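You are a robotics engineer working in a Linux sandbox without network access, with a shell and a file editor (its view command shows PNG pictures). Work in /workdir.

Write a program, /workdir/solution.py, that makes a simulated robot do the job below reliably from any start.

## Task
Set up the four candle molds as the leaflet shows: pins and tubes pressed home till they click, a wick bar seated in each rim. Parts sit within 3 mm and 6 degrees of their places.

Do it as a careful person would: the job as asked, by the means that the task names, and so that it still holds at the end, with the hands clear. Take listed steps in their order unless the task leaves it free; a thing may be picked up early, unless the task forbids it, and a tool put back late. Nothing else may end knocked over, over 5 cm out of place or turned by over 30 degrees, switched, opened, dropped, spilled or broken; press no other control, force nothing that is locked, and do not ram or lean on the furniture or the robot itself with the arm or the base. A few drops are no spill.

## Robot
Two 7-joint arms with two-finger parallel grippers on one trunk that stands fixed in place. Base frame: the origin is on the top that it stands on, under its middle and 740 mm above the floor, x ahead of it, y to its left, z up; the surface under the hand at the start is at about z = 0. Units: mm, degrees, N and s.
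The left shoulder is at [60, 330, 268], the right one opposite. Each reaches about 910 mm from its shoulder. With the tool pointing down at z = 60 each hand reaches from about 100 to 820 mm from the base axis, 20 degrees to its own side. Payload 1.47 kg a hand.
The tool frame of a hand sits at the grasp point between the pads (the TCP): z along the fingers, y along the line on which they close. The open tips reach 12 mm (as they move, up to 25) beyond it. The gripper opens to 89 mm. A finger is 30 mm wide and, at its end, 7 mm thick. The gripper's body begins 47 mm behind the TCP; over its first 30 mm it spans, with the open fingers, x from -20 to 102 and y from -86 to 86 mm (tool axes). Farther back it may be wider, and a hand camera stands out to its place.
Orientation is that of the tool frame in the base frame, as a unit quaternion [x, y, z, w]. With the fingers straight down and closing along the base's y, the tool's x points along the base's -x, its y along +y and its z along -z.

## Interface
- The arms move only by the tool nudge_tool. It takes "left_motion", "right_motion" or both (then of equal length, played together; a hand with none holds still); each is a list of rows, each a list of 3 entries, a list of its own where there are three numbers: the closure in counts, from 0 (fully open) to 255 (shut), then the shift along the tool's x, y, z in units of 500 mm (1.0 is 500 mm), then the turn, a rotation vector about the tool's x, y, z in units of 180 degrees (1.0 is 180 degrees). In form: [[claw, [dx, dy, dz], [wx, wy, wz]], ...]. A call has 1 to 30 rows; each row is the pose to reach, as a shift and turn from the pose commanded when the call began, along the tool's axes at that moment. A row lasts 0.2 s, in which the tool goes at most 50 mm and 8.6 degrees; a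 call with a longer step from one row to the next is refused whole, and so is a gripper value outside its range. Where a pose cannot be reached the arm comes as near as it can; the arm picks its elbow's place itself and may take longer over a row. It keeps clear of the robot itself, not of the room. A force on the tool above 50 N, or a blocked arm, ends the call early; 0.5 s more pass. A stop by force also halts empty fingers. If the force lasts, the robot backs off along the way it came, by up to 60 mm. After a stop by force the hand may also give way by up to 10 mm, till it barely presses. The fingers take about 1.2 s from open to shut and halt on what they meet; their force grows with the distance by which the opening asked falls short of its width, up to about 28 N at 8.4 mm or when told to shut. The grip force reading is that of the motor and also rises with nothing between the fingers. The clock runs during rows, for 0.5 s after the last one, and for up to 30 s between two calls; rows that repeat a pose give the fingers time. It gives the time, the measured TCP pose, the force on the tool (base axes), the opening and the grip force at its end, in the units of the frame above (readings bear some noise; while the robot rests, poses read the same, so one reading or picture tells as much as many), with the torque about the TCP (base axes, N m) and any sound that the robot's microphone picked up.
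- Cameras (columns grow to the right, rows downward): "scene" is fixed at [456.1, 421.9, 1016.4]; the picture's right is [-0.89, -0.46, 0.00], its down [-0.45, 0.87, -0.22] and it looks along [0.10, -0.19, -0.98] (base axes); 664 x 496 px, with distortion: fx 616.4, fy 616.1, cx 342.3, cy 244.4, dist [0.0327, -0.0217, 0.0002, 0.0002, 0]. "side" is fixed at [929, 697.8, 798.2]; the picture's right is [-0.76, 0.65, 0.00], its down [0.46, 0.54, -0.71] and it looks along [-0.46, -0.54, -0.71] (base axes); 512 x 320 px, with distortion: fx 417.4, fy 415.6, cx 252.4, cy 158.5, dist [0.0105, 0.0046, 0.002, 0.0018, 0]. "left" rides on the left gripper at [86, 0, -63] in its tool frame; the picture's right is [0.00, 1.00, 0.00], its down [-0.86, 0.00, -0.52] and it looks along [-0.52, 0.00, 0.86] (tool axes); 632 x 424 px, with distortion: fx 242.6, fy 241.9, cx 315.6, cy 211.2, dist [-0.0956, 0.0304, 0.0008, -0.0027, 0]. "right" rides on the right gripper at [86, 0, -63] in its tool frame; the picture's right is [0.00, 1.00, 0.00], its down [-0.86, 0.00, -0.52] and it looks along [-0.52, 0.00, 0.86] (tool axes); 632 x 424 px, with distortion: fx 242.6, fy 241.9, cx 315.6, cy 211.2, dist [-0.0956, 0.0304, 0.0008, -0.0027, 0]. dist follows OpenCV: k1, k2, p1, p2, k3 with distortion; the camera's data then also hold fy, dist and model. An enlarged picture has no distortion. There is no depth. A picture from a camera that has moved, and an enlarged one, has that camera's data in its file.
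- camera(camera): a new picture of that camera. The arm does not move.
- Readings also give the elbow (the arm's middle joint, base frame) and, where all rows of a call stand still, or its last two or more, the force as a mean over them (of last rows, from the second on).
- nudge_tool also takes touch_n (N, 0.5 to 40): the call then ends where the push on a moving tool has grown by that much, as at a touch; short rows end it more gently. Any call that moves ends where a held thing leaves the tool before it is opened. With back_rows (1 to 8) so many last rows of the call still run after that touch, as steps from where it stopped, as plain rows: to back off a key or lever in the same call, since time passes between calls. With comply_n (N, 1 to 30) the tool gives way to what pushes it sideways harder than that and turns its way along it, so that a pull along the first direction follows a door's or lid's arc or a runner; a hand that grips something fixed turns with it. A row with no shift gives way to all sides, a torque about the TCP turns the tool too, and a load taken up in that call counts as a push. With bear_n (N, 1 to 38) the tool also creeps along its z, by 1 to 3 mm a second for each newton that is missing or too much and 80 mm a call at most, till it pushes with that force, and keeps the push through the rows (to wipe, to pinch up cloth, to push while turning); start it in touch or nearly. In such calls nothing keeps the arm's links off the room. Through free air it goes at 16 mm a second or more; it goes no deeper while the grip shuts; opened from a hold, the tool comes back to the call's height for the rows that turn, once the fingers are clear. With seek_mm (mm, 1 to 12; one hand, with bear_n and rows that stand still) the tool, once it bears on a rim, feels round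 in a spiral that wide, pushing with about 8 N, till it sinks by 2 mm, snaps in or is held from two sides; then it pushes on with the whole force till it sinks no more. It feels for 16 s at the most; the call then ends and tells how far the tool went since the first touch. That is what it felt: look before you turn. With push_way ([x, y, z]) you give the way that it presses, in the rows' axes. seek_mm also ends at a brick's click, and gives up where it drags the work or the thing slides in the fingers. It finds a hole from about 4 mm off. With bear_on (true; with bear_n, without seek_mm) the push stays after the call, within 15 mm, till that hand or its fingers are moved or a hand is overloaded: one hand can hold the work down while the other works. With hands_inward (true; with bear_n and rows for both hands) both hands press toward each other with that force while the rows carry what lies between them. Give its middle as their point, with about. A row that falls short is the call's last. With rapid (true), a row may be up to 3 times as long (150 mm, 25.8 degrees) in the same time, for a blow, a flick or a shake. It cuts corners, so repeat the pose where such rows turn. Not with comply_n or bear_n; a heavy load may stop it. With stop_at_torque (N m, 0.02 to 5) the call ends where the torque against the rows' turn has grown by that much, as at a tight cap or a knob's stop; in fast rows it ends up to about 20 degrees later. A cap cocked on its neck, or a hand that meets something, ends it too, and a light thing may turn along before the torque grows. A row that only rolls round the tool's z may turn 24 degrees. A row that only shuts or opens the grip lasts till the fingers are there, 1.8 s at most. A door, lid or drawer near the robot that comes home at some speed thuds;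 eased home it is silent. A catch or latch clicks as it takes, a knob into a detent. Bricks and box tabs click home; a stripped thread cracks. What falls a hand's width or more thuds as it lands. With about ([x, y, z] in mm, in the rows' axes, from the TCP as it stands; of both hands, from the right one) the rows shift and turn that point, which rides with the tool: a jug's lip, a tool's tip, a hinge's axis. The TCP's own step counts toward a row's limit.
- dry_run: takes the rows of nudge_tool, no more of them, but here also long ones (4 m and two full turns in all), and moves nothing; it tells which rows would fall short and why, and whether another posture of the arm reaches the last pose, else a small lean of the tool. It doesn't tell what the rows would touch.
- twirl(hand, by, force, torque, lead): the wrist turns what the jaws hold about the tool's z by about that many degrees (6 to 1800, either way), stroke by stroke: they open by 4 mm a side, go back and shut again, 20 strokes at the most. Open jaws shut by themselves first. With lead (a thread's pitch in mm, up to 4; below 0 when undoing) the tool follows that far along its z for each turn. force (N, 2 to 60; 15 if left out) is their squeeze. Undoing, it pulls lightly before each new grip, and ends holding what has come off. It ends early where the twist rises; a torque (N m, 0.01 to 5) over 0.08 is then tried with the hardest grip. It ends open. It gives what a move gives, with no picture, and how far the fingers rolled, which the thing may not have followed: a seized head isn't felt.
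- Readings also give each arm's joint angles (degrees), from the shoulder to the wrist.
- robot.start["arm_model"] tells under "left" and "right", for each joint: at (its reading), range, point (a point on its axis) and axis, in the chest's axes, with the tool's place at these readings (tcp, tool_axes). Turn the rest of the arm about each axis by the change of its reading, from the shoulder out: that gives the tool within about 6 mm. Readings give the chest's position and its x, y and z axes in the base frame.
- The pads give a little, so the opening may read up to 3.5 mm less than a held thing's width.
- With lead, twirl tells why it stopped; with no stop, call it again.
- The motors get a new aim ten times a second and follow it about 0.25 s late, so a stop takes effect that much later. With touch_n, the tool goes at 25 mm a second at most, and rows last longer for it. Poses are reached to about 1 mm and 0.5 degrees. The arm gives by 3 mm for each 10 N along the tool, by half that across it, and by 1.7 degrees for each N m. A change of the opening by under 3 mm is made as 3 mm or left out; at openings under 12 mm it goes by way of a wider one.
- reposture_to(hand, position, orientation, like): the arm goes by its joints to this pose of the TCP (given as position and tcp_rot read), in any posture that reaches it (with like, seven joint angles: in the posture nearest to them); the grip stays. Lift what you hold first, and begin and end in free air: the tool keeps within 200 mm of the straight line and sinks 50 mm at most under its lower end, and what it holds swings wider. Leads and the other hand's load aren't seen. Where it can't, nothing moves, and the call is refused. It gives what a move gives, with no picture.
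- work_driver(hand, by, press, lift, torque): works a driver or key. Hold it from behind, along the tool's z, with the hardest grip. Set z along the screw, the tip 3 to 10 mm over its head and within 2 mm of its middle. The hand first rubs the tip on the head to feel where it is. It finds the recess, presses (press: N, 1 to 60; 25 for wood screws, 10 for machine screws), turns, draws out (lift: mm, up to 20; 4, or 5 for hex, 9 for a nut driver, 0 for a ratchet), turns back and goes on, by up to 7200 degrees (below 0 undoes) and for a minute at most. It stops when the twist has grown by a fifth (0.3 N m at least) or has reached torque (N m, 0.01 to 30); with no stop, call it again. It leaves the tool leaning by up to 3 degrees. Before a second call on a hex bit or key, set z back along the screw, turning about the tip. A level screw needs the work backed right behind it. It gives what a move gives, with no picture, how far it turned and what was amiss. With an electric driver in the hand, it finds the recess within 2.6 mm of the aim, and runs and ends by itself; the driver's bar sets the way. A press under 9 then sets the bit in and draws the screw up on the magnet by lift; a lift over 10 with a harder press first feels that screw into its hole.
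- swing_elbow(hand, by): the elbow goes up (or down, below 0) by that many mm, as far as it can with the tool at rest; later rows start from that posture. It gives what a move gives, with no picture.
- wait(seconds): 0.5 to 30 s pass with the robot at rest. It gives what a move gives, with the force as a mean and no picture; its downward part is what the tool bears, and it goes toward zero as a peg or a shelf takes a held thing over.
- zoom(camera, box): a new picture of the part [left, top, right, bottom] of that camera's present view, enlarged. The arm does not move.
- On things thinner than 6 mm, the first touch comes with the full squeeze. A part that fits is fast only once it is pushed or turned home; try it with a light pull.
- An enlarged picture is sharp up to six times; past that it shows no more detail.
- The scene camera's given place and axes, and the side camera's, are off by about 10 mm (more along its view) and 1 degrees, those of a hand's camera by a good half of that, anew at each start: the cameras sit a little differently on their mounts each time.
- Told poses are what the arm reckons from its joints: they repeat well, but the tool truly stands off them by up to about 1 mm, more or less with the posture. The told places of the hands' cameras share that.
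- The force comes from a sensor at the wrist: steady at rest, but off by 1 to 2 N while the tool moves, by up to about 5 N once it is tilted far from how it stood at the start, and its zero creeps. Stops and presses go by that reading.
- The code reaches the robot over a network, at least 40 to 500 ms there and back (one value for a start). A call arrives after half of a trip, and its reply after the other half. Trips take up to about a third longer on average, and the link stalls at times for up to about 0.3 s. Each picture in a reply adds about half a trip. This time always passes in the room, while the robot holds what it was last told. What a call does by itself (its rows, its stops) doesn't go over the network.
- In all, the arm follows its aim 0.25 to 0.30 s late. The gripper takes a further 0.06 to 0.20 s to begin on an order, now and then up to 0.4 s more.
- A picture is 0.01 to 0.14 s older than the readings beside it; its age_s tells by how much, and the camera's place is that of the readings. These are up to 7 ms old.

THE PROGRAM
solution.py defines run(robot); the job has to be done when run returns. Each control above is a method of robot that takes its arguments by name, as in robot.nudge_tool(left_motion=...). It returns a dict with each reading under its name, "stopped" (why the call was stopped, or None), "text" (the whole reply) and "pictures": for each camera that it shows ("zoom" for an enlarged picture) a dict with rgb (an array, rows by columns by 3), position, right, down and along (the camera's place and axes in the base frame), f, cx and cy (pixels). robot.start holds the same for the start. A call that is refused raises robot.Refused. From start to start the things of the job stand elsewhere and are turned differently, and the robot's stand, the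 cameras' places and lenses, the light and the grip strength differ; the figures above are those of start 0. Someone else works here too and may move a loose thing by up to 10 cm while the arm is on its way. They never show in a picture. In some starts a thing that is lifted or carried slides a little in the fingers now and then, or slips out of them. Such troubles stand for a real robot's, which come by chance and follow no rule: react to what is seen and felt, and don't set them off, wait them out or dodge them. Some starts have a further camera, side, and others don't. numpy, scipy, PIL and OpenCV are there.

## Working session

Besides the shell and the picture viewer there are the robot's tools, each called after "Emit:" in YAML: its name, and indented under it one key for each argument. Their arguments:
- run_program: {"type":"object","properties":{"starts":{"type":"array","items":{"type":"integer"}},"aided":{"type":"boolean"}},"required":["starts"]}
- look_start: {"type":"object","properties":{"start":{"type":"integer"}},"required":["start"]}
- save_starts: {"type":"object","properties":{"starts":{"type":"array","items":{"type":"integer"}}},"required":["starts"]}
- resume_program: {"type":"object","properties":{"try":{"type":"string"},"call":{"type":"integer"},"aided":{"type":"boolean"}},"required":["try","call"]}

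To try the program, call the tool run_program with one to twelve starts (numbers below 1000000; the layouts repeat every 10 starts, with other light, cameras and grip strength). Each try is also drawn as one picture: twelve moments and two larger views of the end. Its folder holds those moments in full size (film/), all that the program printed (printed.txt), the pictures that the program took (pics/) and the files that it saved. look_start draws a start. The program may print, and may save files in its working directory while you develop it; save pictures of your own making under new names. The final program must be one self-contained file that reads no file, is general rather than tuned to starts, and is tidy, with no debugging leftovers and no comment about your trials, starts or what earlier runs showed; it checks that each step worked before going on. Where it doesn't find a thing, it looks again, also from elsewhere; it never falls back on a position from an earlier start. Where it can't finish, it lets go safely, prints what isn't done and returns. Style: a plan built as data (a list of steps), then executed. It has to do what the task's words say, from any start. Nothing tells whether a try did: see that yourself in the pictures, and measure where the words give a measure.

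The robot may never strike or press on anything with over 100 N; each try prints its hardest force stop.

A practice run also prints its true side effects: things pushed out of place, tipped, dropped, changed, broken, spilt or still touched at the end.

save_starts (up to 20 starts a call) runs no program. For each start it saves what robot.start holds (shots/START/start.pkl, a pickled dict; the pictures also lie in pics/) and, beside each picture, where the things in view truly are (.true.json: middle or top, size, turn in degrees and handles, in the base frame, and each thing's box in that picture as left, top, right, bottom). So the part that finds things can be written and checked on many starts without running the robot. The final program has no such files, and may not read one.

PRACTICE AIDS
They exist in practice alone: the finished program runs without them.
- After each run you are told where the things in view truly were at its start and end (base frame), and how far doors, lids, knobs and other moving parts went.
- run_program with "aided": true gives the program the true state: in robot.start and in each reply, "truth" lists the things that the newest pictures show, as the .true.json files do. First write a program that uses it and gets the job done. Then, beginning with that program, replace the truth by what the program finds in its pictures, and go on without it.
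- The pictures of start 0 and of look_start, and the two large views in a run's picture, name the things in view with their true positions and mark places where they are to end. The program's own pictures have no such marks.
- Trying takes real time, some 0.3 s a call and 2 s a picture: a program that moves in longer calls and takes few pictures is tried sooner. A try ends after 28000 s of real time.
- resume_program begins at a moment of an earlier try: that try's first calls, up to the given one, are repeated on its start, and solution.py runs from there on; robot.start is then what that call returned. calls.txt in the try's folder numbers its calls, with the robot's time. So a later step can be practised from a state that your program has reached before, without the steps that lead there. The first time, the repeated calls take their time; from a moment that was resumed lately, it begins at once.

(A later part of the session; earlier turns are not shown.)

```bash
cd /workdir/dev && cat src/30_arm.py src/40_hand.py
```

```text
# ---------------------------------------------------------------- the arm's model

LOWEST = np.array([-175.0, -116, -175, -3, -175, -95, -175])
HIGHEST = np.array([175.0, 118, 175, 181, 175, 178, 175])
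EASY_POSTURE = np.array([0.0, 0, 0, 90, 0, 70, 0])
LINK_OFFSETS = np.array([[0, 0, 0], [0, 0, 0], [52.5, 0, 293], [-77.5, 0, 342.5],
                         [0, 0, 0], [-76, 0, 97], [0, 0, 149.8]])
# Balls that cover the left arm's links: joint, x, y, z, radius. The right arm is its mirror image.
LINK_BALLS = np.array([
    (0, 0, 0, -205, 60), (0, 0, 0, -135, 58), (0, 0, 0, -65, 60), (0, 0, 5, 0, 58),
    (1, 0, -45, 0, 56), (1, 0, -84, 0, 52), (1, 0, -86, 60, 46), (1, 0, -75, 115, 46), (1, 0, -10, 145, 52),
    (2, 0, 0, 195, 48), (2, 25, -10, 245, 44), (2, 52.5, -10, 293, 50),
    (3, 0, 30, 0, 48), (3, 0, 68, 0, 46), (3, -35, 68, 45, 44), (3, -65, 62, 90, 44), (3, -77.5, 5, 105, 48),
    (4, 0, 0, -170, 46), (4, 0, 30, -110, 34), (4, 0, 58, -55, 34), (4, 0, 55, 0, 42),
    (5, 0, -5, 0, 44), (5, -40, 0, 0, 44), (5, -76, 0, -20, 46), (5, -76, 0, 30, 44), (5, -76, 0, 85, 46)])
FINGER_BALLS = 12


def fingertip(opening):
    """How far the tips reach beyond the TCP."""
    return float(np.interp(opening, [0, 25, 46, 60, 75, 89], [24.3, 24.5, 23, 20.5, 17, 12]))


def hand_balls(opening):
    """Balls that cover the gripper, in the tool frame: those of the pads first."""
    tip, half = fingertip(opening), opening / 2
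    pads = [ball for x, y in itertools.product((1, -1), (1, -1)) for ball in (
        (11 * x, y * (half + 4.5), tip - 4.5, 4.7), (8 * x, y * (half + 8), tip - 17, 8.5),
        (8 * x, y * (half + 8), tip - 33, 8.5))]
    body = [ball for y in (1, -1) for ball in (
        (0, y * (half + 14), tip - 52, 16), (0, y * (half / 2 + 47), tip - 80, 19),
        (0, y * 22, -82, 34), (0, y * 22, -120, 36))]
    return np.array(pads + body + [(-45, 0, -98, 24), (96, 0, -85, 27), (55, 0, -112, 15)])


def hand_solids(opening):
    """What of the gripper gets into its own camera's view, in the tool frame."""
    tip, half = fingertip(opening), opening / 2
    fingers = [solid for y in (1, -1) for solid in (
        box((0, y * (half + 5), tip - 21), (32, 10, 44)), box((0, y * (half + 10), tip - 30), (30, 16, 46)),
        box((0, y * (half + 22), tip - 62), (32, 34, 48)), box((0, y * (half / 2 + 45), tip - 80), (34, 56, 44)))]
    return fingers + [box((0, 0, -100), (60, 120, 108))]


def load_balls(shape, grip):
    """Balls that cover a held part, in the tool frame."""
    half = shape.solids[0].half
    axis, radius = (0, 10.0) if shape is BAR else (2, half[0] + 2)
    along = np.linspace(-1, 1, 5)[:, None] * (half[axis] - 0.4 * radius) * np.eye(3)[axis]
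    return np.c_[place(grip, along), np.full(5, radius)]


def gap(balls, radii, obstacles):
    """The least distance between each set of balls and the obstacles, counted up to 60 mm."""
    least = np.full(balls.shape[:-1], 60.0)
    radii = np.broadcast_to(radii, least.shape)
    bottom = balls[..., 2] - radii
    for solid in obstacles:
        low = bottom < solid.top + 30
        least[low] = np.minimum(least[low], solid.distance(balls[low]) - radii[low])
    return least.min(-1)


class Arm:
    """The kinematics of one arm. Postures are arrays of seven joint readings."""

    def __init__(self, side):
        self.outward = 1 if side == "left" else -1
        self.shoulder = np.array([60.0, 330.0 * self.outward, 268.0])
        self.signs = np.array([-1.0, 1, -1, 1, -1, 1, -1]) if side == "left" else np.ones(7)

    def frames(self, postures):
        """The frames of the seven joints, then the tool's."""
        angles, pose, frames = np.asarray(postures) * self.signs, frame(self.shoulder), []
        for joint, offset in enumerate(LINK_OFFSETS):
            frames.append(pose @ turn("zy"[joint % 2], angles[..., joint]))
            pose = frames[-1] @ frame(offset)
        return np.stack(frames + [pose @ turn("z", 180)], -3)

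    def tool(self, postures):
        return self.frames(postures)[..., 7, :, :]

    def postures(self, pose):
        """The postures that put the tool at a pose, for each few degrees of the last joint."""
        last = np.arange(-171.0, 172, 3) * self.signs[6]
        wrist = pose @ turn("z", 180) @ frame(-LINK_OFFSETS[6]) @ turn("z", -last) @ frame(-LINK_OFFSETS[5])
        reach = wrist[:, :3, 3] - self.shoulder
        upper, lower = LINK_OFFSETS[2], LINK_OFFSETS[3]
        bend = ((reach ** 2).sum(1) - upper @ upper - lower @ lower) / (2 * norm(upper) * norm(lower))
        near = np.abs(bend) <= 1
        last, wrist, reach = last[near], wrist[near, :3, :3], reach[near]
        fourth = np.degrees(np.arccos(bend[near]) + np.arctan2(*upper[::2]) - np.arctan2(*lower[::2]))
        span = upper + turn("y", fourth)[:, :3, :3] @ lower
        slant = np.degrees(np.arctan2(span[:, 0], span[:, 2]))
        reach = reach / norm(reach, axis=1, keepdims=True)
        hinge = (wrist[:, :, 1] * reach).sum(1)
        across = wrist[:, :, 1] - hinge[:, None] * reach
        size = norm(across, axis=1) + 1e-9
        across, swing = across / size[:, None], -hinge / (np.tan(np.radians(fourth - slant)) * size)
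        found = []
        for elbow, shoulder in itertools.product((1, -1), (1, -1)):
            sideways = elbow * np.sqrt(np.clip(1 - swing ** 2, 0, 1))
            x = swing[:, None] * across + sideways[:, None] * np.cross(reach, across)
            third = np.stack([x, np.cross(reach, x), reach], -1) @ turn("y", -slant)[:, :3, :3]
            rest = (third @ turn("y", fourth)[:, :3, :3]).swapaxes(1, 2) @ wrist
            angles = np.degrees([
                np.arctan2(shoulder * third[:, 1, 2], shoulder * third[:, 0, 2]),
                shoulder * np.arccos(np.clip(third[:, 2, 2], -1, 1)),
                np.arctan2(shoulder * third[:, 2, 1], -shoulder * third[:, 2, 0]), np.radians(fourth),
                np.arctan2(-rest[:, 0, 1], rest[:, 1, 1]), np.arctan2(-rest[:, 2, 0], rest[:, 2, 2]),
                np.radians(last)]).T * self.signs
            found.append(angles[np.abs(swing) <= 1])
        found = np.vstack(found)
        return found[self.slack(found) > 0]

    @staticmethod
    def slack(postures):
        """How far the postures stay from the joints' limits, and from an elbow folded shut."""
        return np.minimum(np.minimum(postures - LOWEST, HIGHEST - postures).min(-1) - 4, 168 - postures[..., 3])

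    def follow(self, postures, pose, steps=4):
        """The postures that a straight move of the tool to a pose ends in, and which of them get there."""
        for left in [*range(steps, 0, -1), 1, 1]:
            frames = self.frames(postures)
            tool, axes = frames[:, 7], np.stack([frames[:, j, :3, 2 - j % 2] for j in range(7)], 1)
            axes = axes * self.signs[:, None]
            jacobian = np.concatenate([np.cross(axes, tool[:, None, :3, 3] - frames[:, :7, :3, 3]), axes * 200], 2)
            spin = Rotation.from_matrix(pose[..., :3, :3] @ tool[:, :3, :3].swapaxes(1, 2)).as_rotvec()
            error = np.c_[pose[..., :3, 3] - tool[:, :3, 3], spin * 200]
            effort = np.linalg.solve(jacobian.swapaxes(1, 2) @ jacobian + np.eye(6), error[..., None] / left)
            postures = postures + np.degrees(jacobian @ effort)[..., 0]
        return postures, (norm(error, axis=1) < 1) & (self.slack(postures) > 0)

    def balls(self, postures, tool_balls):
        frames = self.frames(postures)
        links = frames[..., LINK_BALLS[:, 0].astype(int), :3, :]
        offsets = LINK_BALLS[:, 1:4] * (1, self.outward, 1)
        centres = np.einsum("...ij,...j->...i", links[..., :3], offsets) + links[..., 3]
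        return (np.concatenate([centres, place(frames[..., 7, :, :], tool_balls[:, :3])], -2),
                np.r_[LINK_BALLS[:, 4], tool_balls[:, 3]])

    def clearance(self, postures, tool_balls, obstacles):
        """The room to spare, after a margin that is wide for the links and slim for the pads."""
        balls, radii = self.balls(postures, tool_balls)
        links = len(LINK_BALLS)
        margins = np.r_[np.full(links, 10.0), np.zeros(FINGER_BALLS), np.full(len(tool_balls) - FINGER_BALLS, 4.0)]
        room = gap(balls[..., 4:, :], (radii + margins)[4:], obstacles)
        for inner, outer in ((slice(0, 12), slice(19, None)), (slice(12, 19), slice(links + FINGER_BALLS, None))):
            apart = norm(balls[..., inner, None, :] - balls[..., None, outer, :], axis=-1)
            room = np.minimum(room, (apart - radii[inner, None] - radii[outer] - 12).min((-1, -2)))
        return room

    def swing(self, posture, obstacles):
        """The range through which the first joint can turn before the shoulder's housing meets something."""
        angles = np.arange(-180.0, 181, 3)
        balls, radii = self.balls(np.outer(np.r_[posture[0], angles], np.eye(7)[0]), np.zeros((0, 4)))
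        room = gap(balls[:, 4:6], radii[4:6] + 20, obstacles)
        blocked = angles[room[1:] < min(room[0] - 3, 0)]
        return blocked[blocked < posture[0]].max(initial=-180), blocked[blocked > posture[0]].min(initial=180)

    def route(self, start, end, tool_balls, obstacles):
        """Postures that lead from start to end with straight, free lines between them."""
        ends = np.array([start, end])
        allowed = self.clearance(ends, tool_balls, obstacles) - 3

        def stretch(origin, target):
            """The postures along a line for as long as it is free, and whether that is all of it."""
            postures = np.linspace(origin, target, int(np.abs(target - origin).max() / 2) + 2)
            away = np.abs(postures[:, None] - ends).max(2)
            least = np.minimum((allowed + 0.15 * away).min(1), 10)
            blocked = self.clearance(postures, tool_balls, obstacles) < least
            return (postures[:blocked.argmax()], False) if blocked.any() else (postures, True)

        def grow(tree, target):
            path = tree[norm([path[-1] - target for path in tree], axis=1).argmin()]
            postures, arrived = stretch(path[-1], target)
            tree += [path + [posture] for posture in postures[:0:-8][::-1]]
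            return tree[-1], arrived

        if stretch(start, end)[1]:
            return [end]
        trees = [[start]], [[end]]
        for attempt in range(700):
            which = attempt % 2
            if attempt < 8:
                target = self.follow(ends[[which]], raised(self.tool(ends[which]), 30 + 25 * attempt), 8)[0][0]
            else:
                target = start + RANDOM.random() * (end - start) + RANDOM.normal(size=7) * min(10 + attempt / 2, 70)
            near, _ = grow(trees[which], np.clip(target, LOWEST + 5, HIGHEST - (5, 5, 5, 14, 5, 5, 5)))
            far, joined = grow(trees[1 - which], near[-1])
            if joined:
                break
        else:
            raise Setback("no free way for the arm")
        path = (near + far[-2::-1])[::1 - 2 * which]
        for _ in range(4):
            dense = np.vstack([np.linspace(a, b, 5)[:-1] for a, b in zip(path, path[1:])] + [end])[::-1]
            path, index = [dense[0]], 0
            while index < len(dense) - 1:
                index = next((later for later in range(len(dense) - 1, index + 1, -1)
                              if stretch(dense[index], dense[later])[1]), index + 1)
                path.append(dense[index])
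            end = path[-1]
        return path[1:]


# ---------------------------------------------------------------- moving and sensing

class Link:
    """The robot, with its latest readings and a count of the clicks that it has heard."""

    def __init__(self, robot):
        self.robot, self.readings, self.clicks = robot, robot.start, 0

    def call(self, control, **arguments):
        reply = getattr(self.robot, control)(**arguments)
        if "left_position" in reply:
            self.readings = reply
        heard = [line for line in reply["text"].splitlines() if line.startswith("heard")]
        self.clicks += any("snap" in line or "click" in line for line in heard)
        return reply


class Hand:
    """One arm with its gripper and camera. load is the held part and grip its pose in the tool frame."""

    def __init__(self, link, side):
        self.link, self.side, self.arm = link, side, Arm(side)
        self.claw, self.load, self.grip = 0, None, None
        picture = link.robot.start["pictures"][side]
        self.first_view = View(picture)
        self.mount = inverse(self.pose) @ self.first_view.told
        self.fix, self.calibrated = np.eye(4), False

    def reading(self, name):
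        return np.array(self.link.readings[f"{self.side}_{name}"], float)

    @property
    def pose(self):
        return frame(self.reading("position"), Rotation.from_quat(self.reading("tcp_rot")).as_matrix())

    @property
    def posture(self):
        return self.reading("joint angles")

    @property
    def opening(self):
        return float(self.reading("gripper_width"))

    def tool_balls(self):
        balls = hand_balls(self.opening)
        return np.vstack([balls, load_balls(self.load.shape, self.grip)]) if self.load else balls

    def body(self):
        """The whole arm as cubes, for the other arm to avoid and for cameras to ignore."""
        centres, radii = self.arm.balls(self.posture, self.tool_balls()[FINGER_BALLS:])
        return [box(centre, [1.8 * radius] * 3) for centre, radius in zip(centres, radii)]

    def checked(self, reply):
        """Raises if the held part is gone or the hand ran into something; tells whether the call was stopped."""
        if self.load:
            self.load.pose = self.pose @ self.grip
            if self.opening < (2 if self.load.shape is PIN else 8):
                self.load.lost, self.load = True, None
                raise Setback("the part slipped out of the fingers")
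        return bool(reply["stopped"])

    def nudge(self, change, step=20.0, rest=1, **options):
        """Shifts and turns the tool by a change given in base axes; tells whether it was stopped."""
        axes = self.pose[:3, :3]
        offset, spin = change[:3] @ axes, change[3:] @ axes
        count = int(np.clip(np.ceil(max(norm(offset) / step, norm(spin) / 6)), 1, 30 - rest))
        rows = [[self.claw, (offset * share / 500).tolist(), (spin * share / 180).tolist()]
                for share in np.minimum(np.arange(1, count + rest + 1) / count, 1)]
        try:
            return self.checked(self.link.call("nudge_tool", **{f"{self.side}_motion": rows}, **options))
        except self.link.robot.Refused as refusal:
            raise Setback(f"a move was refused: {refusal}") from None

    def move(self, pose, step=20.0):
        """A straight move through free air."""
        for _ in range(3):
            if not self.nudge(difference(self.pose, pose), step):
                return
            if norm(self.reading("wrist_force")) > 15:
                break
        raise Setback("the hand met something on its way")

    def settle(self, pose, within=0.3):
        """Takes out what the joints' friction leaves of the way to a pose."""
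        for _ in range(4):
            error = difference(self.pose, pose)
            if norm(error[:2]) < within and abs(error[2]) < 1 and norm(error[3:]) < 0.3:
                return
            self.nudge(error, rest=2)

    def feel(self, pose, force=5.0, step=5.0):
        """A straight move that ends at a touch; tells whether it touched."""
        return self.nudge(difference(self.pose, pose), step, touch_n=force)

    def set_opening(self, width):
        self.claw = round(np.interp(width, [0, 6, 18.9, 32.8, 44, 57.1, 72.1, 88.7],
                                    [255, 240, 200, 160, 128, 90, 50, 0]))
        for _ in range(2):
            if not self.nudge(np.zeros(6), rest=0):
                return

    def release(self, width):
        part, self.load = self.load, None
        self.set_opening(width)
        return part

    def travel(self, end, obstacles):
        """Goes to a posture by the joints, in legs short enough for the arm to take them straight."""
        for corner in self.arm.route(self.posture, end, self.tool_balls(), obstacles):
            start = self.posture
            count = int(np.abs(corner - start).max() / 45) + 1
            for posture in np.linspace(start, corner, count + 1)[1:]:
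                self.leg(posture)

    def leg(self, posture):
        pose, way = self.arm.tool(posture), np.abs(posture - self.posture).max()
        if way < 0.5:
            return
        try:
            reply = self.link.call("reposture_to", hand=self.side, position=pose[:3, 3].tolist(), like=posture.tolist(),
                                   orientation=Rotation.from_matrix(pose[:3, :3]).as_quat().tolist())
        except self.link.robot.Refused:
            if way < 12:
                return self.move(pose)
            self.leg((self.posture + posture) / 2)
            if np.abs(posture - self.posture).max() > 0.8 * way:
                raise Setback("the arm does not take the planned way") from None
            return self.leg(posture)
        if self.checked(reply) and norm(difference(self.pose, pose)[:3]) > 5:
            raise Setback("the arm met something on its way")

    def look(self, around=None, margin=12.0):
        """A picture from rest; given points, an enlarged one of the part that holds them."""
        self.checked(self.link.call("wait", seconds=0.5))
        if around is None:
            picture = self.link.call("camera", camera=self.side)["pictures"][self.side]
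        else:
            picture = self.link.call("zoom", camera=self.side, box=self.window(around, margin))["pictures"]["zoom"]
        view = View(picture, self.fix)
        view.tool = view.told @ inverse(self.mount)
        for solid in hand_solids(self.opening):
            view.mask(solid.at(view.tool))
        return view

    def window(self, points, margin):
        lens = self.first_view
        pixels = lens.project(place(lens.told @ inverse(self.pose @ self.mount @ self.fix), points))
        low, high = pixels.min(0) - margin, pixels.max(0) + margin
        half = np.clip(((high - low) / lens.size).max(), 0.2, 1) * lens.size / 2
        middle = np.clip((low + high) / 2, half, lens.size - half)
        return np.r_[np.ceil(middle - half), np.floor(middle + half)].astype(int).tolist()
```

```bash
cd /workdir/dev && cat src/50_bench.py src/90_run.py debug.py build.sh tv.py fake.py t6.py
```

```text
# ---------------------------------------------------------------- the bench

SURROUNDINGS = [box((0, 0, -500), (6000, 6000, 1000)), cylinder(70, 0, 1200), box((-540, 0, 100), (1000, 3000, 200))]


class Bench:
    """What the robot knows of the things on the table, and how it gets about among them."""

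    def __init__(self, robot):
        self.link = Link(robot)
        self.hands = [Hand(self.link, side) for side in ("left", "right")]
        self.board = self.rack = self.leaflet = self.main = None
        self.parts, self.doubt = [], 15.0
        self.unseen = [box((900, 0, 140), (1300, 2400, 280))]

    def other(self, hand):
        return self.hands[hand is self.hands[0]]

    def solids(self, *ignored):
        """The solids of the furniture of the job and of all parts but the ignored and the held."""
        if not self.board:
            return []
        ignored += tuple(hand.load for hand in self.hands)
        things = [self.board, self.rack] + [part for part in self.parts if part not in ignored and not part.lost]
        return [solid for thing in things for solid in thing.solids] + self.leaflet.solids

    def obstacles(self, hand, *ignored):
        solids = self.solids(*ignored)
        if solids:
            solids[-1] = solids[-1].grown(self.doubt)
        near = [cube for cube in self.other(hand).body() if norm(cube.pose[:3, 3] - hand.arm.shoulder) < 1000]
        return SURROUNDINGS + self.unseen + solids + near

    def reach(self, hand, options, obstacles, hover=0.0, enough=6):
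        """The best of the options (cost, tool pose, tool balls, ...) that the hand can come down to from hover
        above it, with the posture up there; None if there is none."""
        arm, now, found = hand.arm, hand.posture, []
        low, high = arm.swing(now, obstacles)
        for option in sorted(options, key=lambda option: option[0]):
            cost, pose, balls = option[:3]
            if len(found) >= enough or found and cost > min(entry[0] for entry in found):
                break
            postures = arm.postures(pose)
            postures = postures[(low < postures[:, 0]) & (postures[:, 0] < high)]
            if not len(postures) or gap(place(pose, balls[:, :3]), balls[:, 3], obstacles) < 1:
                continue
            effort = (norm((postures - now) * (1, 1, 1, 1, 0.8, 0.8, 0.5), axis=1) / 100
                      + norm((postures - EASY_POSTURE) * (0.6, 0.3, 0.6, 0, 0.6, 0.3, 0.2), axis=1) / 100
                      + np.maximum(20 - arm.slack(postures), 0) / 15)
            order = np.argsort(effort)
            order = np.r_[order[:24], order[24::4]]
            postures, effort = postures[order], effort[order]
            room = arm.clearance(postures, balls, obstacles)
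            postures, effort, room = postures[room > 1], effort[room > 1], room[room > 1]
            if hover and len(postures):
                for height in (hover / 2, hover):
                    postures, reached = arm.follow(postures, raised(pose, height), 2)
                    above = np.where(reached, arm.clearance(postures, balls, obstacles), -1)
                    room = np.minimum(room, above)
                effort = effort + np.maximum(20 - above, 0) / 20
            if (room > 1).any():
                total = np.where(room > 1, cost + effort + np.maximum(8 - room, 0) / 8, np.inf)
                found.append((total.min(), option, postures[total.argmin()]))
        return min(found, key=lambda entry: entry[0])[1:] if found else None

    def go(self, hand, posture):
        """Brings a hand to a posture, after the other hand has made way."""
        self.park(self.other(hand))
        hand.travel(posture, self.obstacles(hand))

    def park(self, hand):
        posture = np.array([65 * hand.arm.outward, -35, 0, 125, 0, 90, 0]) * hand.arm.signs
        if np.abs(hand.posture - posture).max() > 10:
            hand.travel(posture, self.obstacles(hand))

    def view_from(self, hand, point, distance, wanted):
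        """Points a hand's camera at a point. wanted(tilt, bearing) is the cost of looking from that side."""
        balls, options = hand.tool_balls(), []
        for tilt, bearing, farther in itertools.product((-25, -10, 5, 20, 35), range(0, 360, 15), (0, 50, 110)):
            camera = frame(point) @ turn("z", bearing + 90) @ turn("x", 180 + tilt) @ shift(z=-distance - farther)
            if not any(solid.hides(point[None], camera[:3, 3], 10)[0] for solid in self.leaflet.solids):
                pose = camera @ turn("x", -8) @ inverse(hand.mount)
                options.append((wanted(tilt, bearing) + farther / 70, pose, balls, tilt, bearing))
        self.park(self.other(hand))
        choice = self.reach(hand, options, [solid.grown(12) for solid in self.obstacles(hand)], enough=12)
        if not choice:
            raise Setback("no place to look from")
        self.go(hand, choice[1])
        return choice[0][3:]

    def find_layout(self):
        """The rough layout from the first pictures, or from new ones with the arms out of the way."""
        pictures = self.link.robot.start["pictures"]
        for attempt in range(3):
            views = []
            for name, picture in pictures.items():
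                blockers = [solid for hand in self.hands for solid in (
                    [solid.at(hand.pose) for solid in hand_solids(hand.opening)] if name == hand.side else hand.body())]
                views.append(View(picture, blockers=blockers))
            layout = find_layout(views)
            if layout:
                self.board, self.rack, self.leaflet = map(Thing, (BOARD, RACK, LEAFLET), layout)
                self.main = min(self.hands, key=lambda hand: norm(hand.arm.shoulder - self.rack.middle))
                self.unseen = [box((0, 0, 65), (860, 400, 130)).at(self.board.pose)]
                return
            for hand in self.hands:
                self.park(hand) if attempt else hand.move(raised(hand.pose, 120))
            pictures = {name: self.link.call("camera", camera=name)["pictures"][name] for name in pictures}
        raise Setback("the work board is not in sight")

    def overview(self, hand):
        """Pictures of the whole board from high up."""
        views = []
        for along in (-260, 0, 260):
            point = place(self.board.pose, np.array([[along, 20, 0]]))[0]
            self.view_from(hand, point, 380, lambda tilt, bearing: abs(tilt) / 15)
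            views.append(hand.look())
        return views

    def gauge_camera(self, hand, views=()):
        """Looks at the rack from several sides to learn how the camera truly sits on the hand."""
        views, sides = list(views), []
        for tilt_wanted in (5, 35, -25, 35, 5, -25):
            def wanted(tilt, bearing):
                apart = min([abs((bearing - side + 180) % 360 - 180) for side in sides] + [75])
                return abs(tilt - tilt_wanted) / 15 - apart / 15

            sides.append(self.view_from(hand, self.rack.middle + (0, 0, BASE_TOP), 200, wanted)[1])
            views.append(hand.look())
        hand.fix, self.rack.pose = calibrate(views, self.rack.pose)
        hand.calibrated = True
        return views


def run(robot):
    b = Bench(robot); b.find_layout(); h = b.main
    log(show(b.board), show(b.rack), show(b.leaflet), h.side)
    views = b.overview(h)
    views = b.gauge_camera(h, views)
    log('fix', difference(np.eye(4), h.fix).round(2).tolist(), show(b.rack))
    _SHOTS[-1].update(fix=h.fix, layout=(b.board.pose, b.rack.pose, b.leaflet.pose))
    b.link.call('camera', camera='scene')


# ---------------------------------------------------------------- debugging (not in the final program)
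import pickle, time as _time, traceback
np.set_printoptions(precision=1, suppress=True, linewidth=200)
_LOG = open('log.txt', 'w'); _SHOTS = []; _STATE = {'n': 0, 'truth': {}, 't0': _time.time()}
def log(*a):
    print(*a, file=_LOG); _LOG.flush()
_call = Link.call
def _logged(self, control, **k):
    _STATE['n'] += 1; n = _STATE['n']
    try:
        o = _call(self, control, **k)
    except self.robot.Refused as e:
        log(n, control, 'REFUSED', str(e)[:200], np.array(k.get('like', []))); raise
    h = k.get('hand') or ('left' if 'left_motion' in k else 'right' if 'right_motion' in k else None)
    if h:
        ex = [l[:70] for l in o['text'].split('\n') if not l.startswith(('left_', 'right_', 'chest', 't:', 'truth', 'stops so')) and 'joints allow' not in l]
        dq = ('dq %.0f' % np.abs(np.subtract(o[h + '_joint angles'], k['like'])).max(), np.round(k['like']).astype(int)) if 'like' in k else ()
        log('  .', n, control[:5], h[0], k.get('touch_n', ''), o[h + '_position'], 'F', o[h + '_wrist_force'], 'w', o[h + '_gripper_width'], *dq, *ex)
    if o.get('pictures'):
        _SHOTS.append(dict(n=n, picture=list(o['pictures'].values())[0], camera=k.get('camera'), truth=o.get('truth'), state={a: b for a, b in self.readings.items() if a not in ('pictures', 'text', 'arm_model')}))
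        log('  .', n, control, k, 'shot', len(_SHOTS) - 1)
        if o.get('truth'): _STATE['truth'] = o['truth']
    return o
Link.call = _logged
_look = Hand.look
def _look2(self, *a, **k):
    v = _look(self, *a, **k); _SHOTS[-1].update(fix=self.fix, mount=self.mount, opening=self.opening, load=self.load and (self.load.shape.name, self.grip)); v.shot = len(_SHOTS) - 1
    return v
Hand.look = _look2
def true_of(thing):
    T = [t for t in _STATE['truth'] if thing.shape.name.split()[0] in t['name'] and thing.shape.name.split()[-1] in t['name']]
    if not T: return ''
    t = min(T, key=lambda t: norm(t['centre'] - thing.middle)); return f"T{t['centre']} y{t['yaw']} t{t['tilt']}"
def show(thing):
    a = thing.pose[:3, 0 if thing.shape not in (PIN, TALL, SHORT) else 2]
    return f"{thing.shape.name} {thing.middle} y{heading(a):.1f} t{lean(thing.pose[:3, 2]):.1f} {true_of(thing)}"
_run = run
def run(robot):
    try:
        _run(robot)
    except Exception:
        log(traceback.format_exc()); raise
    finally:
        log('real', round(_time.time() - _STATE['t0']), 'cpu', round(_time.process_time()), 'calls', _STATE['n'], 'shots', len(_SHOTS))
        for s in _SHOTS: s['picture'] = dict(s['picture'], rgb=cv2.imencode('.png', s['picture']['rgb'])[1])
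        pickle.dump(_SHOTS, open('shots.pkl', 'wb'))
cd /workdir; cat dev/src/*.py > dev/sol.py; cat dev/sol.py dev/debug.py > solution.py
import sys,pickle,json,time; sys.path.insert(0,'/workdir/dev')
from sol import *
from PIL import Image
np.set_printoptions(precision=1,suppress=True,linewidth=170)
def draw(view,items,k=1,crop=None):
    im=cv2.resize(view.rgb,None,fx=k,fy=k,interpolation=cv2.INTER_CUBIC).clip(0,255).astype('u1')
    for shape,pose,*col in items:
        o=Outline(shape,pose,view,())
        for p in view.project(place(pose,o.points)): cv2.circle(im,tuple(((p+.5)*k*8-4).astype(int).tolist()),8,col[0] if col else (255,0,255),-1,cv2.LINE_AA,3)
    return im
def sheet(ims,cols,w,out='/workdir/dev/a.png'):
    ims=[cv2.resize(i,(w,round(i.shape[0]*w/i.shape[1])),interpolation=cv2.INTER_AREA) for i in ims]; h=max(i.shape[0] for i in ims)
    o=np.zeros((h*((len(ims)+cols-1)//cols),w*cols,3),'u1')
    for n,i in enumerate(ims): o[h*(n//cols):h*(n//cols)+i.shape[0],w*(n%cols):w*(n%cols+1)]=i
    Image.fromarray(o).save(out)
def truthof(i):
    import geo; return geo.load(i%10)
def start_views(s):
    V=[]
    blk={}
    for h in ('left','right'):
        a=Arm(h); b,r=a.balls(np.array(s[h+'_joint angles']),hand_balls(89)[FINGER_BALLS:]); blk[h]=[box(c,[1.7*k]*3) for c,k in zip(b,r)]
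    for c,p in s['pictures'].items():
        B=[x for h in blk if h!=c for x in blk[h]]
        if c in blk: B+=[x.at(frame(s[c+'_position'],Rotation.from_quat(s[c+'_tcp_rot']).as_matrix())) for x in hand_solids(89)]+blk[c][:12]
        V.append(View(p,blockers=B))
    return V
def shots(run):
    S=pickle.load(open(f'/workdir/runs/{run}/shots.pkl','rb'))
    for s in S: s['picture']['rgb']=cv2.imdecode(s['picture']['rgb'],1)
    return S
def view_of(s,fix=None):
    v=View(s['picture'],s['fix'] if fix is None else fix); v.tool=v.told@inverse(s['mount'])
    for x in hand_solids(s['opening']): v.mask(x.at(v.tool))
    return v
from tv import *
import sol
class Refused(Exception): pass
class Fake:
    Refused=Refused
    def __init__(s,i):
        s.start=pickle.load(open(f'/workdir/shots/{i}/start.pkl','rb')); s.o=dict(s.start); s.o['text']=''; s.o['stopped']=None; s.n=0
    def setq(s,h,q):
        T=Arm(h).tool(np.array(q)); s.o=dict(s.o); s.o[h+'_joint angles']=list(q); s.o[h+'_position']=T[:3,3].tolist(); s.o[h+'_tcp_rot']=Rotation.from_matrix(T[:3,:3]).as_quat().tolist(); s.n+=1
        return s.o
    def reposture_to(s,hand,position,orientation,like): return s.setq(hand,like)
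    def wait(s,seconds): return s.o
    def camera(s,camera): return s.o
if __name__=='__main__':
  sol.calibrate=lambda v,r:(np.eye(4),r)
  for i in list(range(10))+[12,15,22,25,35]:
    f=Fake(i); t0=time.time(); b=Bench(f); b.find_layout(); h=b.main; L=[]
    vf=b.view_from
    def spy(*a):
        r=vf(*a); L.append((*r,int(h.pose[2,3]))); return r
    b.view_from=spy
    b.overview(h); b.gauge_camera(h); print(i,h.side,f.n,round(time.time()-t0,1),L)
  print(b.other(h).pose[:3],b.other(h).posture)
from tv import *
import geo
np.set_printoptions(precision=1)
ims=[]
for i in range(20,30):
    S=shots(f'017_start{i}'); fix=S[8]['fix']; V=[view_of(s,fix) for s in S[:9]]; board,rack,leaf=[Thing(a,b) for a,b in zip((BOARD,RACK,LEAFLET),S[8]['layout'])]; T=truthof(i); t0=time.time()
    board.pose,sb=fit(BOARD,rack.pose@shift(y=50),V,[6,6,.5,0,0,1.5],rack.solids+leaf.solids)
    leaf.pose,_=face_fit(V,'grey',LEAFLET.solids[0],[leaf.pose]*8,[15,15,0,0,0,3])
    leaf.pose,sl=fit(LEAFLET,leaf.pose,V,[5,5,0,0,0,1])
    tl=[t for t in T if 'leaflet' in t['name']][0]
    print(i,'board',difference(rack.pose@shift(y=50),board.pose),round(sb,2),'leaf',leaf.middle[:2]-tl['centre'][:2],round((heading(leaf.pose[:,0])-tl['yaw'])%360-180,1),round(sl,2),'rack',round(agreement(outlines(RACK,rack.pose,V),rack.pose),2),round(time.time()-t0,1))
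    others=board.solids+rack.solids+leaf.solids; items=[(BOARD,board.pose),(RACK,rack.pose),(LEAFLET,leaf.pose)]
    for shapes in ((BAR,),TUBES):
        t0=time.time(); D=detect(shapes,V,board.pose,(470,220),others,14); o=''
        for th,sc in D[:6]:
            c=[t for t in T if th.shape.name.split()[-1] in t['name']]; t=min(c,key=lambda t:norm(t['centre']-th.middle)); e=norm(t['centre']-th.middle)
            if e>25: o+=f' | X {sc:.2f}'; continue
            ye=(heading(th.pose[:,0 if th.shape is BAR else 2])-t['yaw']-(th.shape is not BAR)*90+90)%180-90
            o+=f" | {sc:.2f} e{e:.0f} y{ye:.0f} t{lean(th.pose[:3,2]):.0f}/{t['tilt']}"+('' if th.shape.name[:4]==t['name'][:4] else ' KIND'); items.append((th.shape,th.pose))
        print('   ',round(time.time()-t0,1),o)
    if i in(23,24,25,29): ims+=[draw(V[k],items+[(t.shape,t.pose,(255,0,0)) for t,_ in D[:4]],1.4) for k in (2,)]
sheet(ims,2,885)
```

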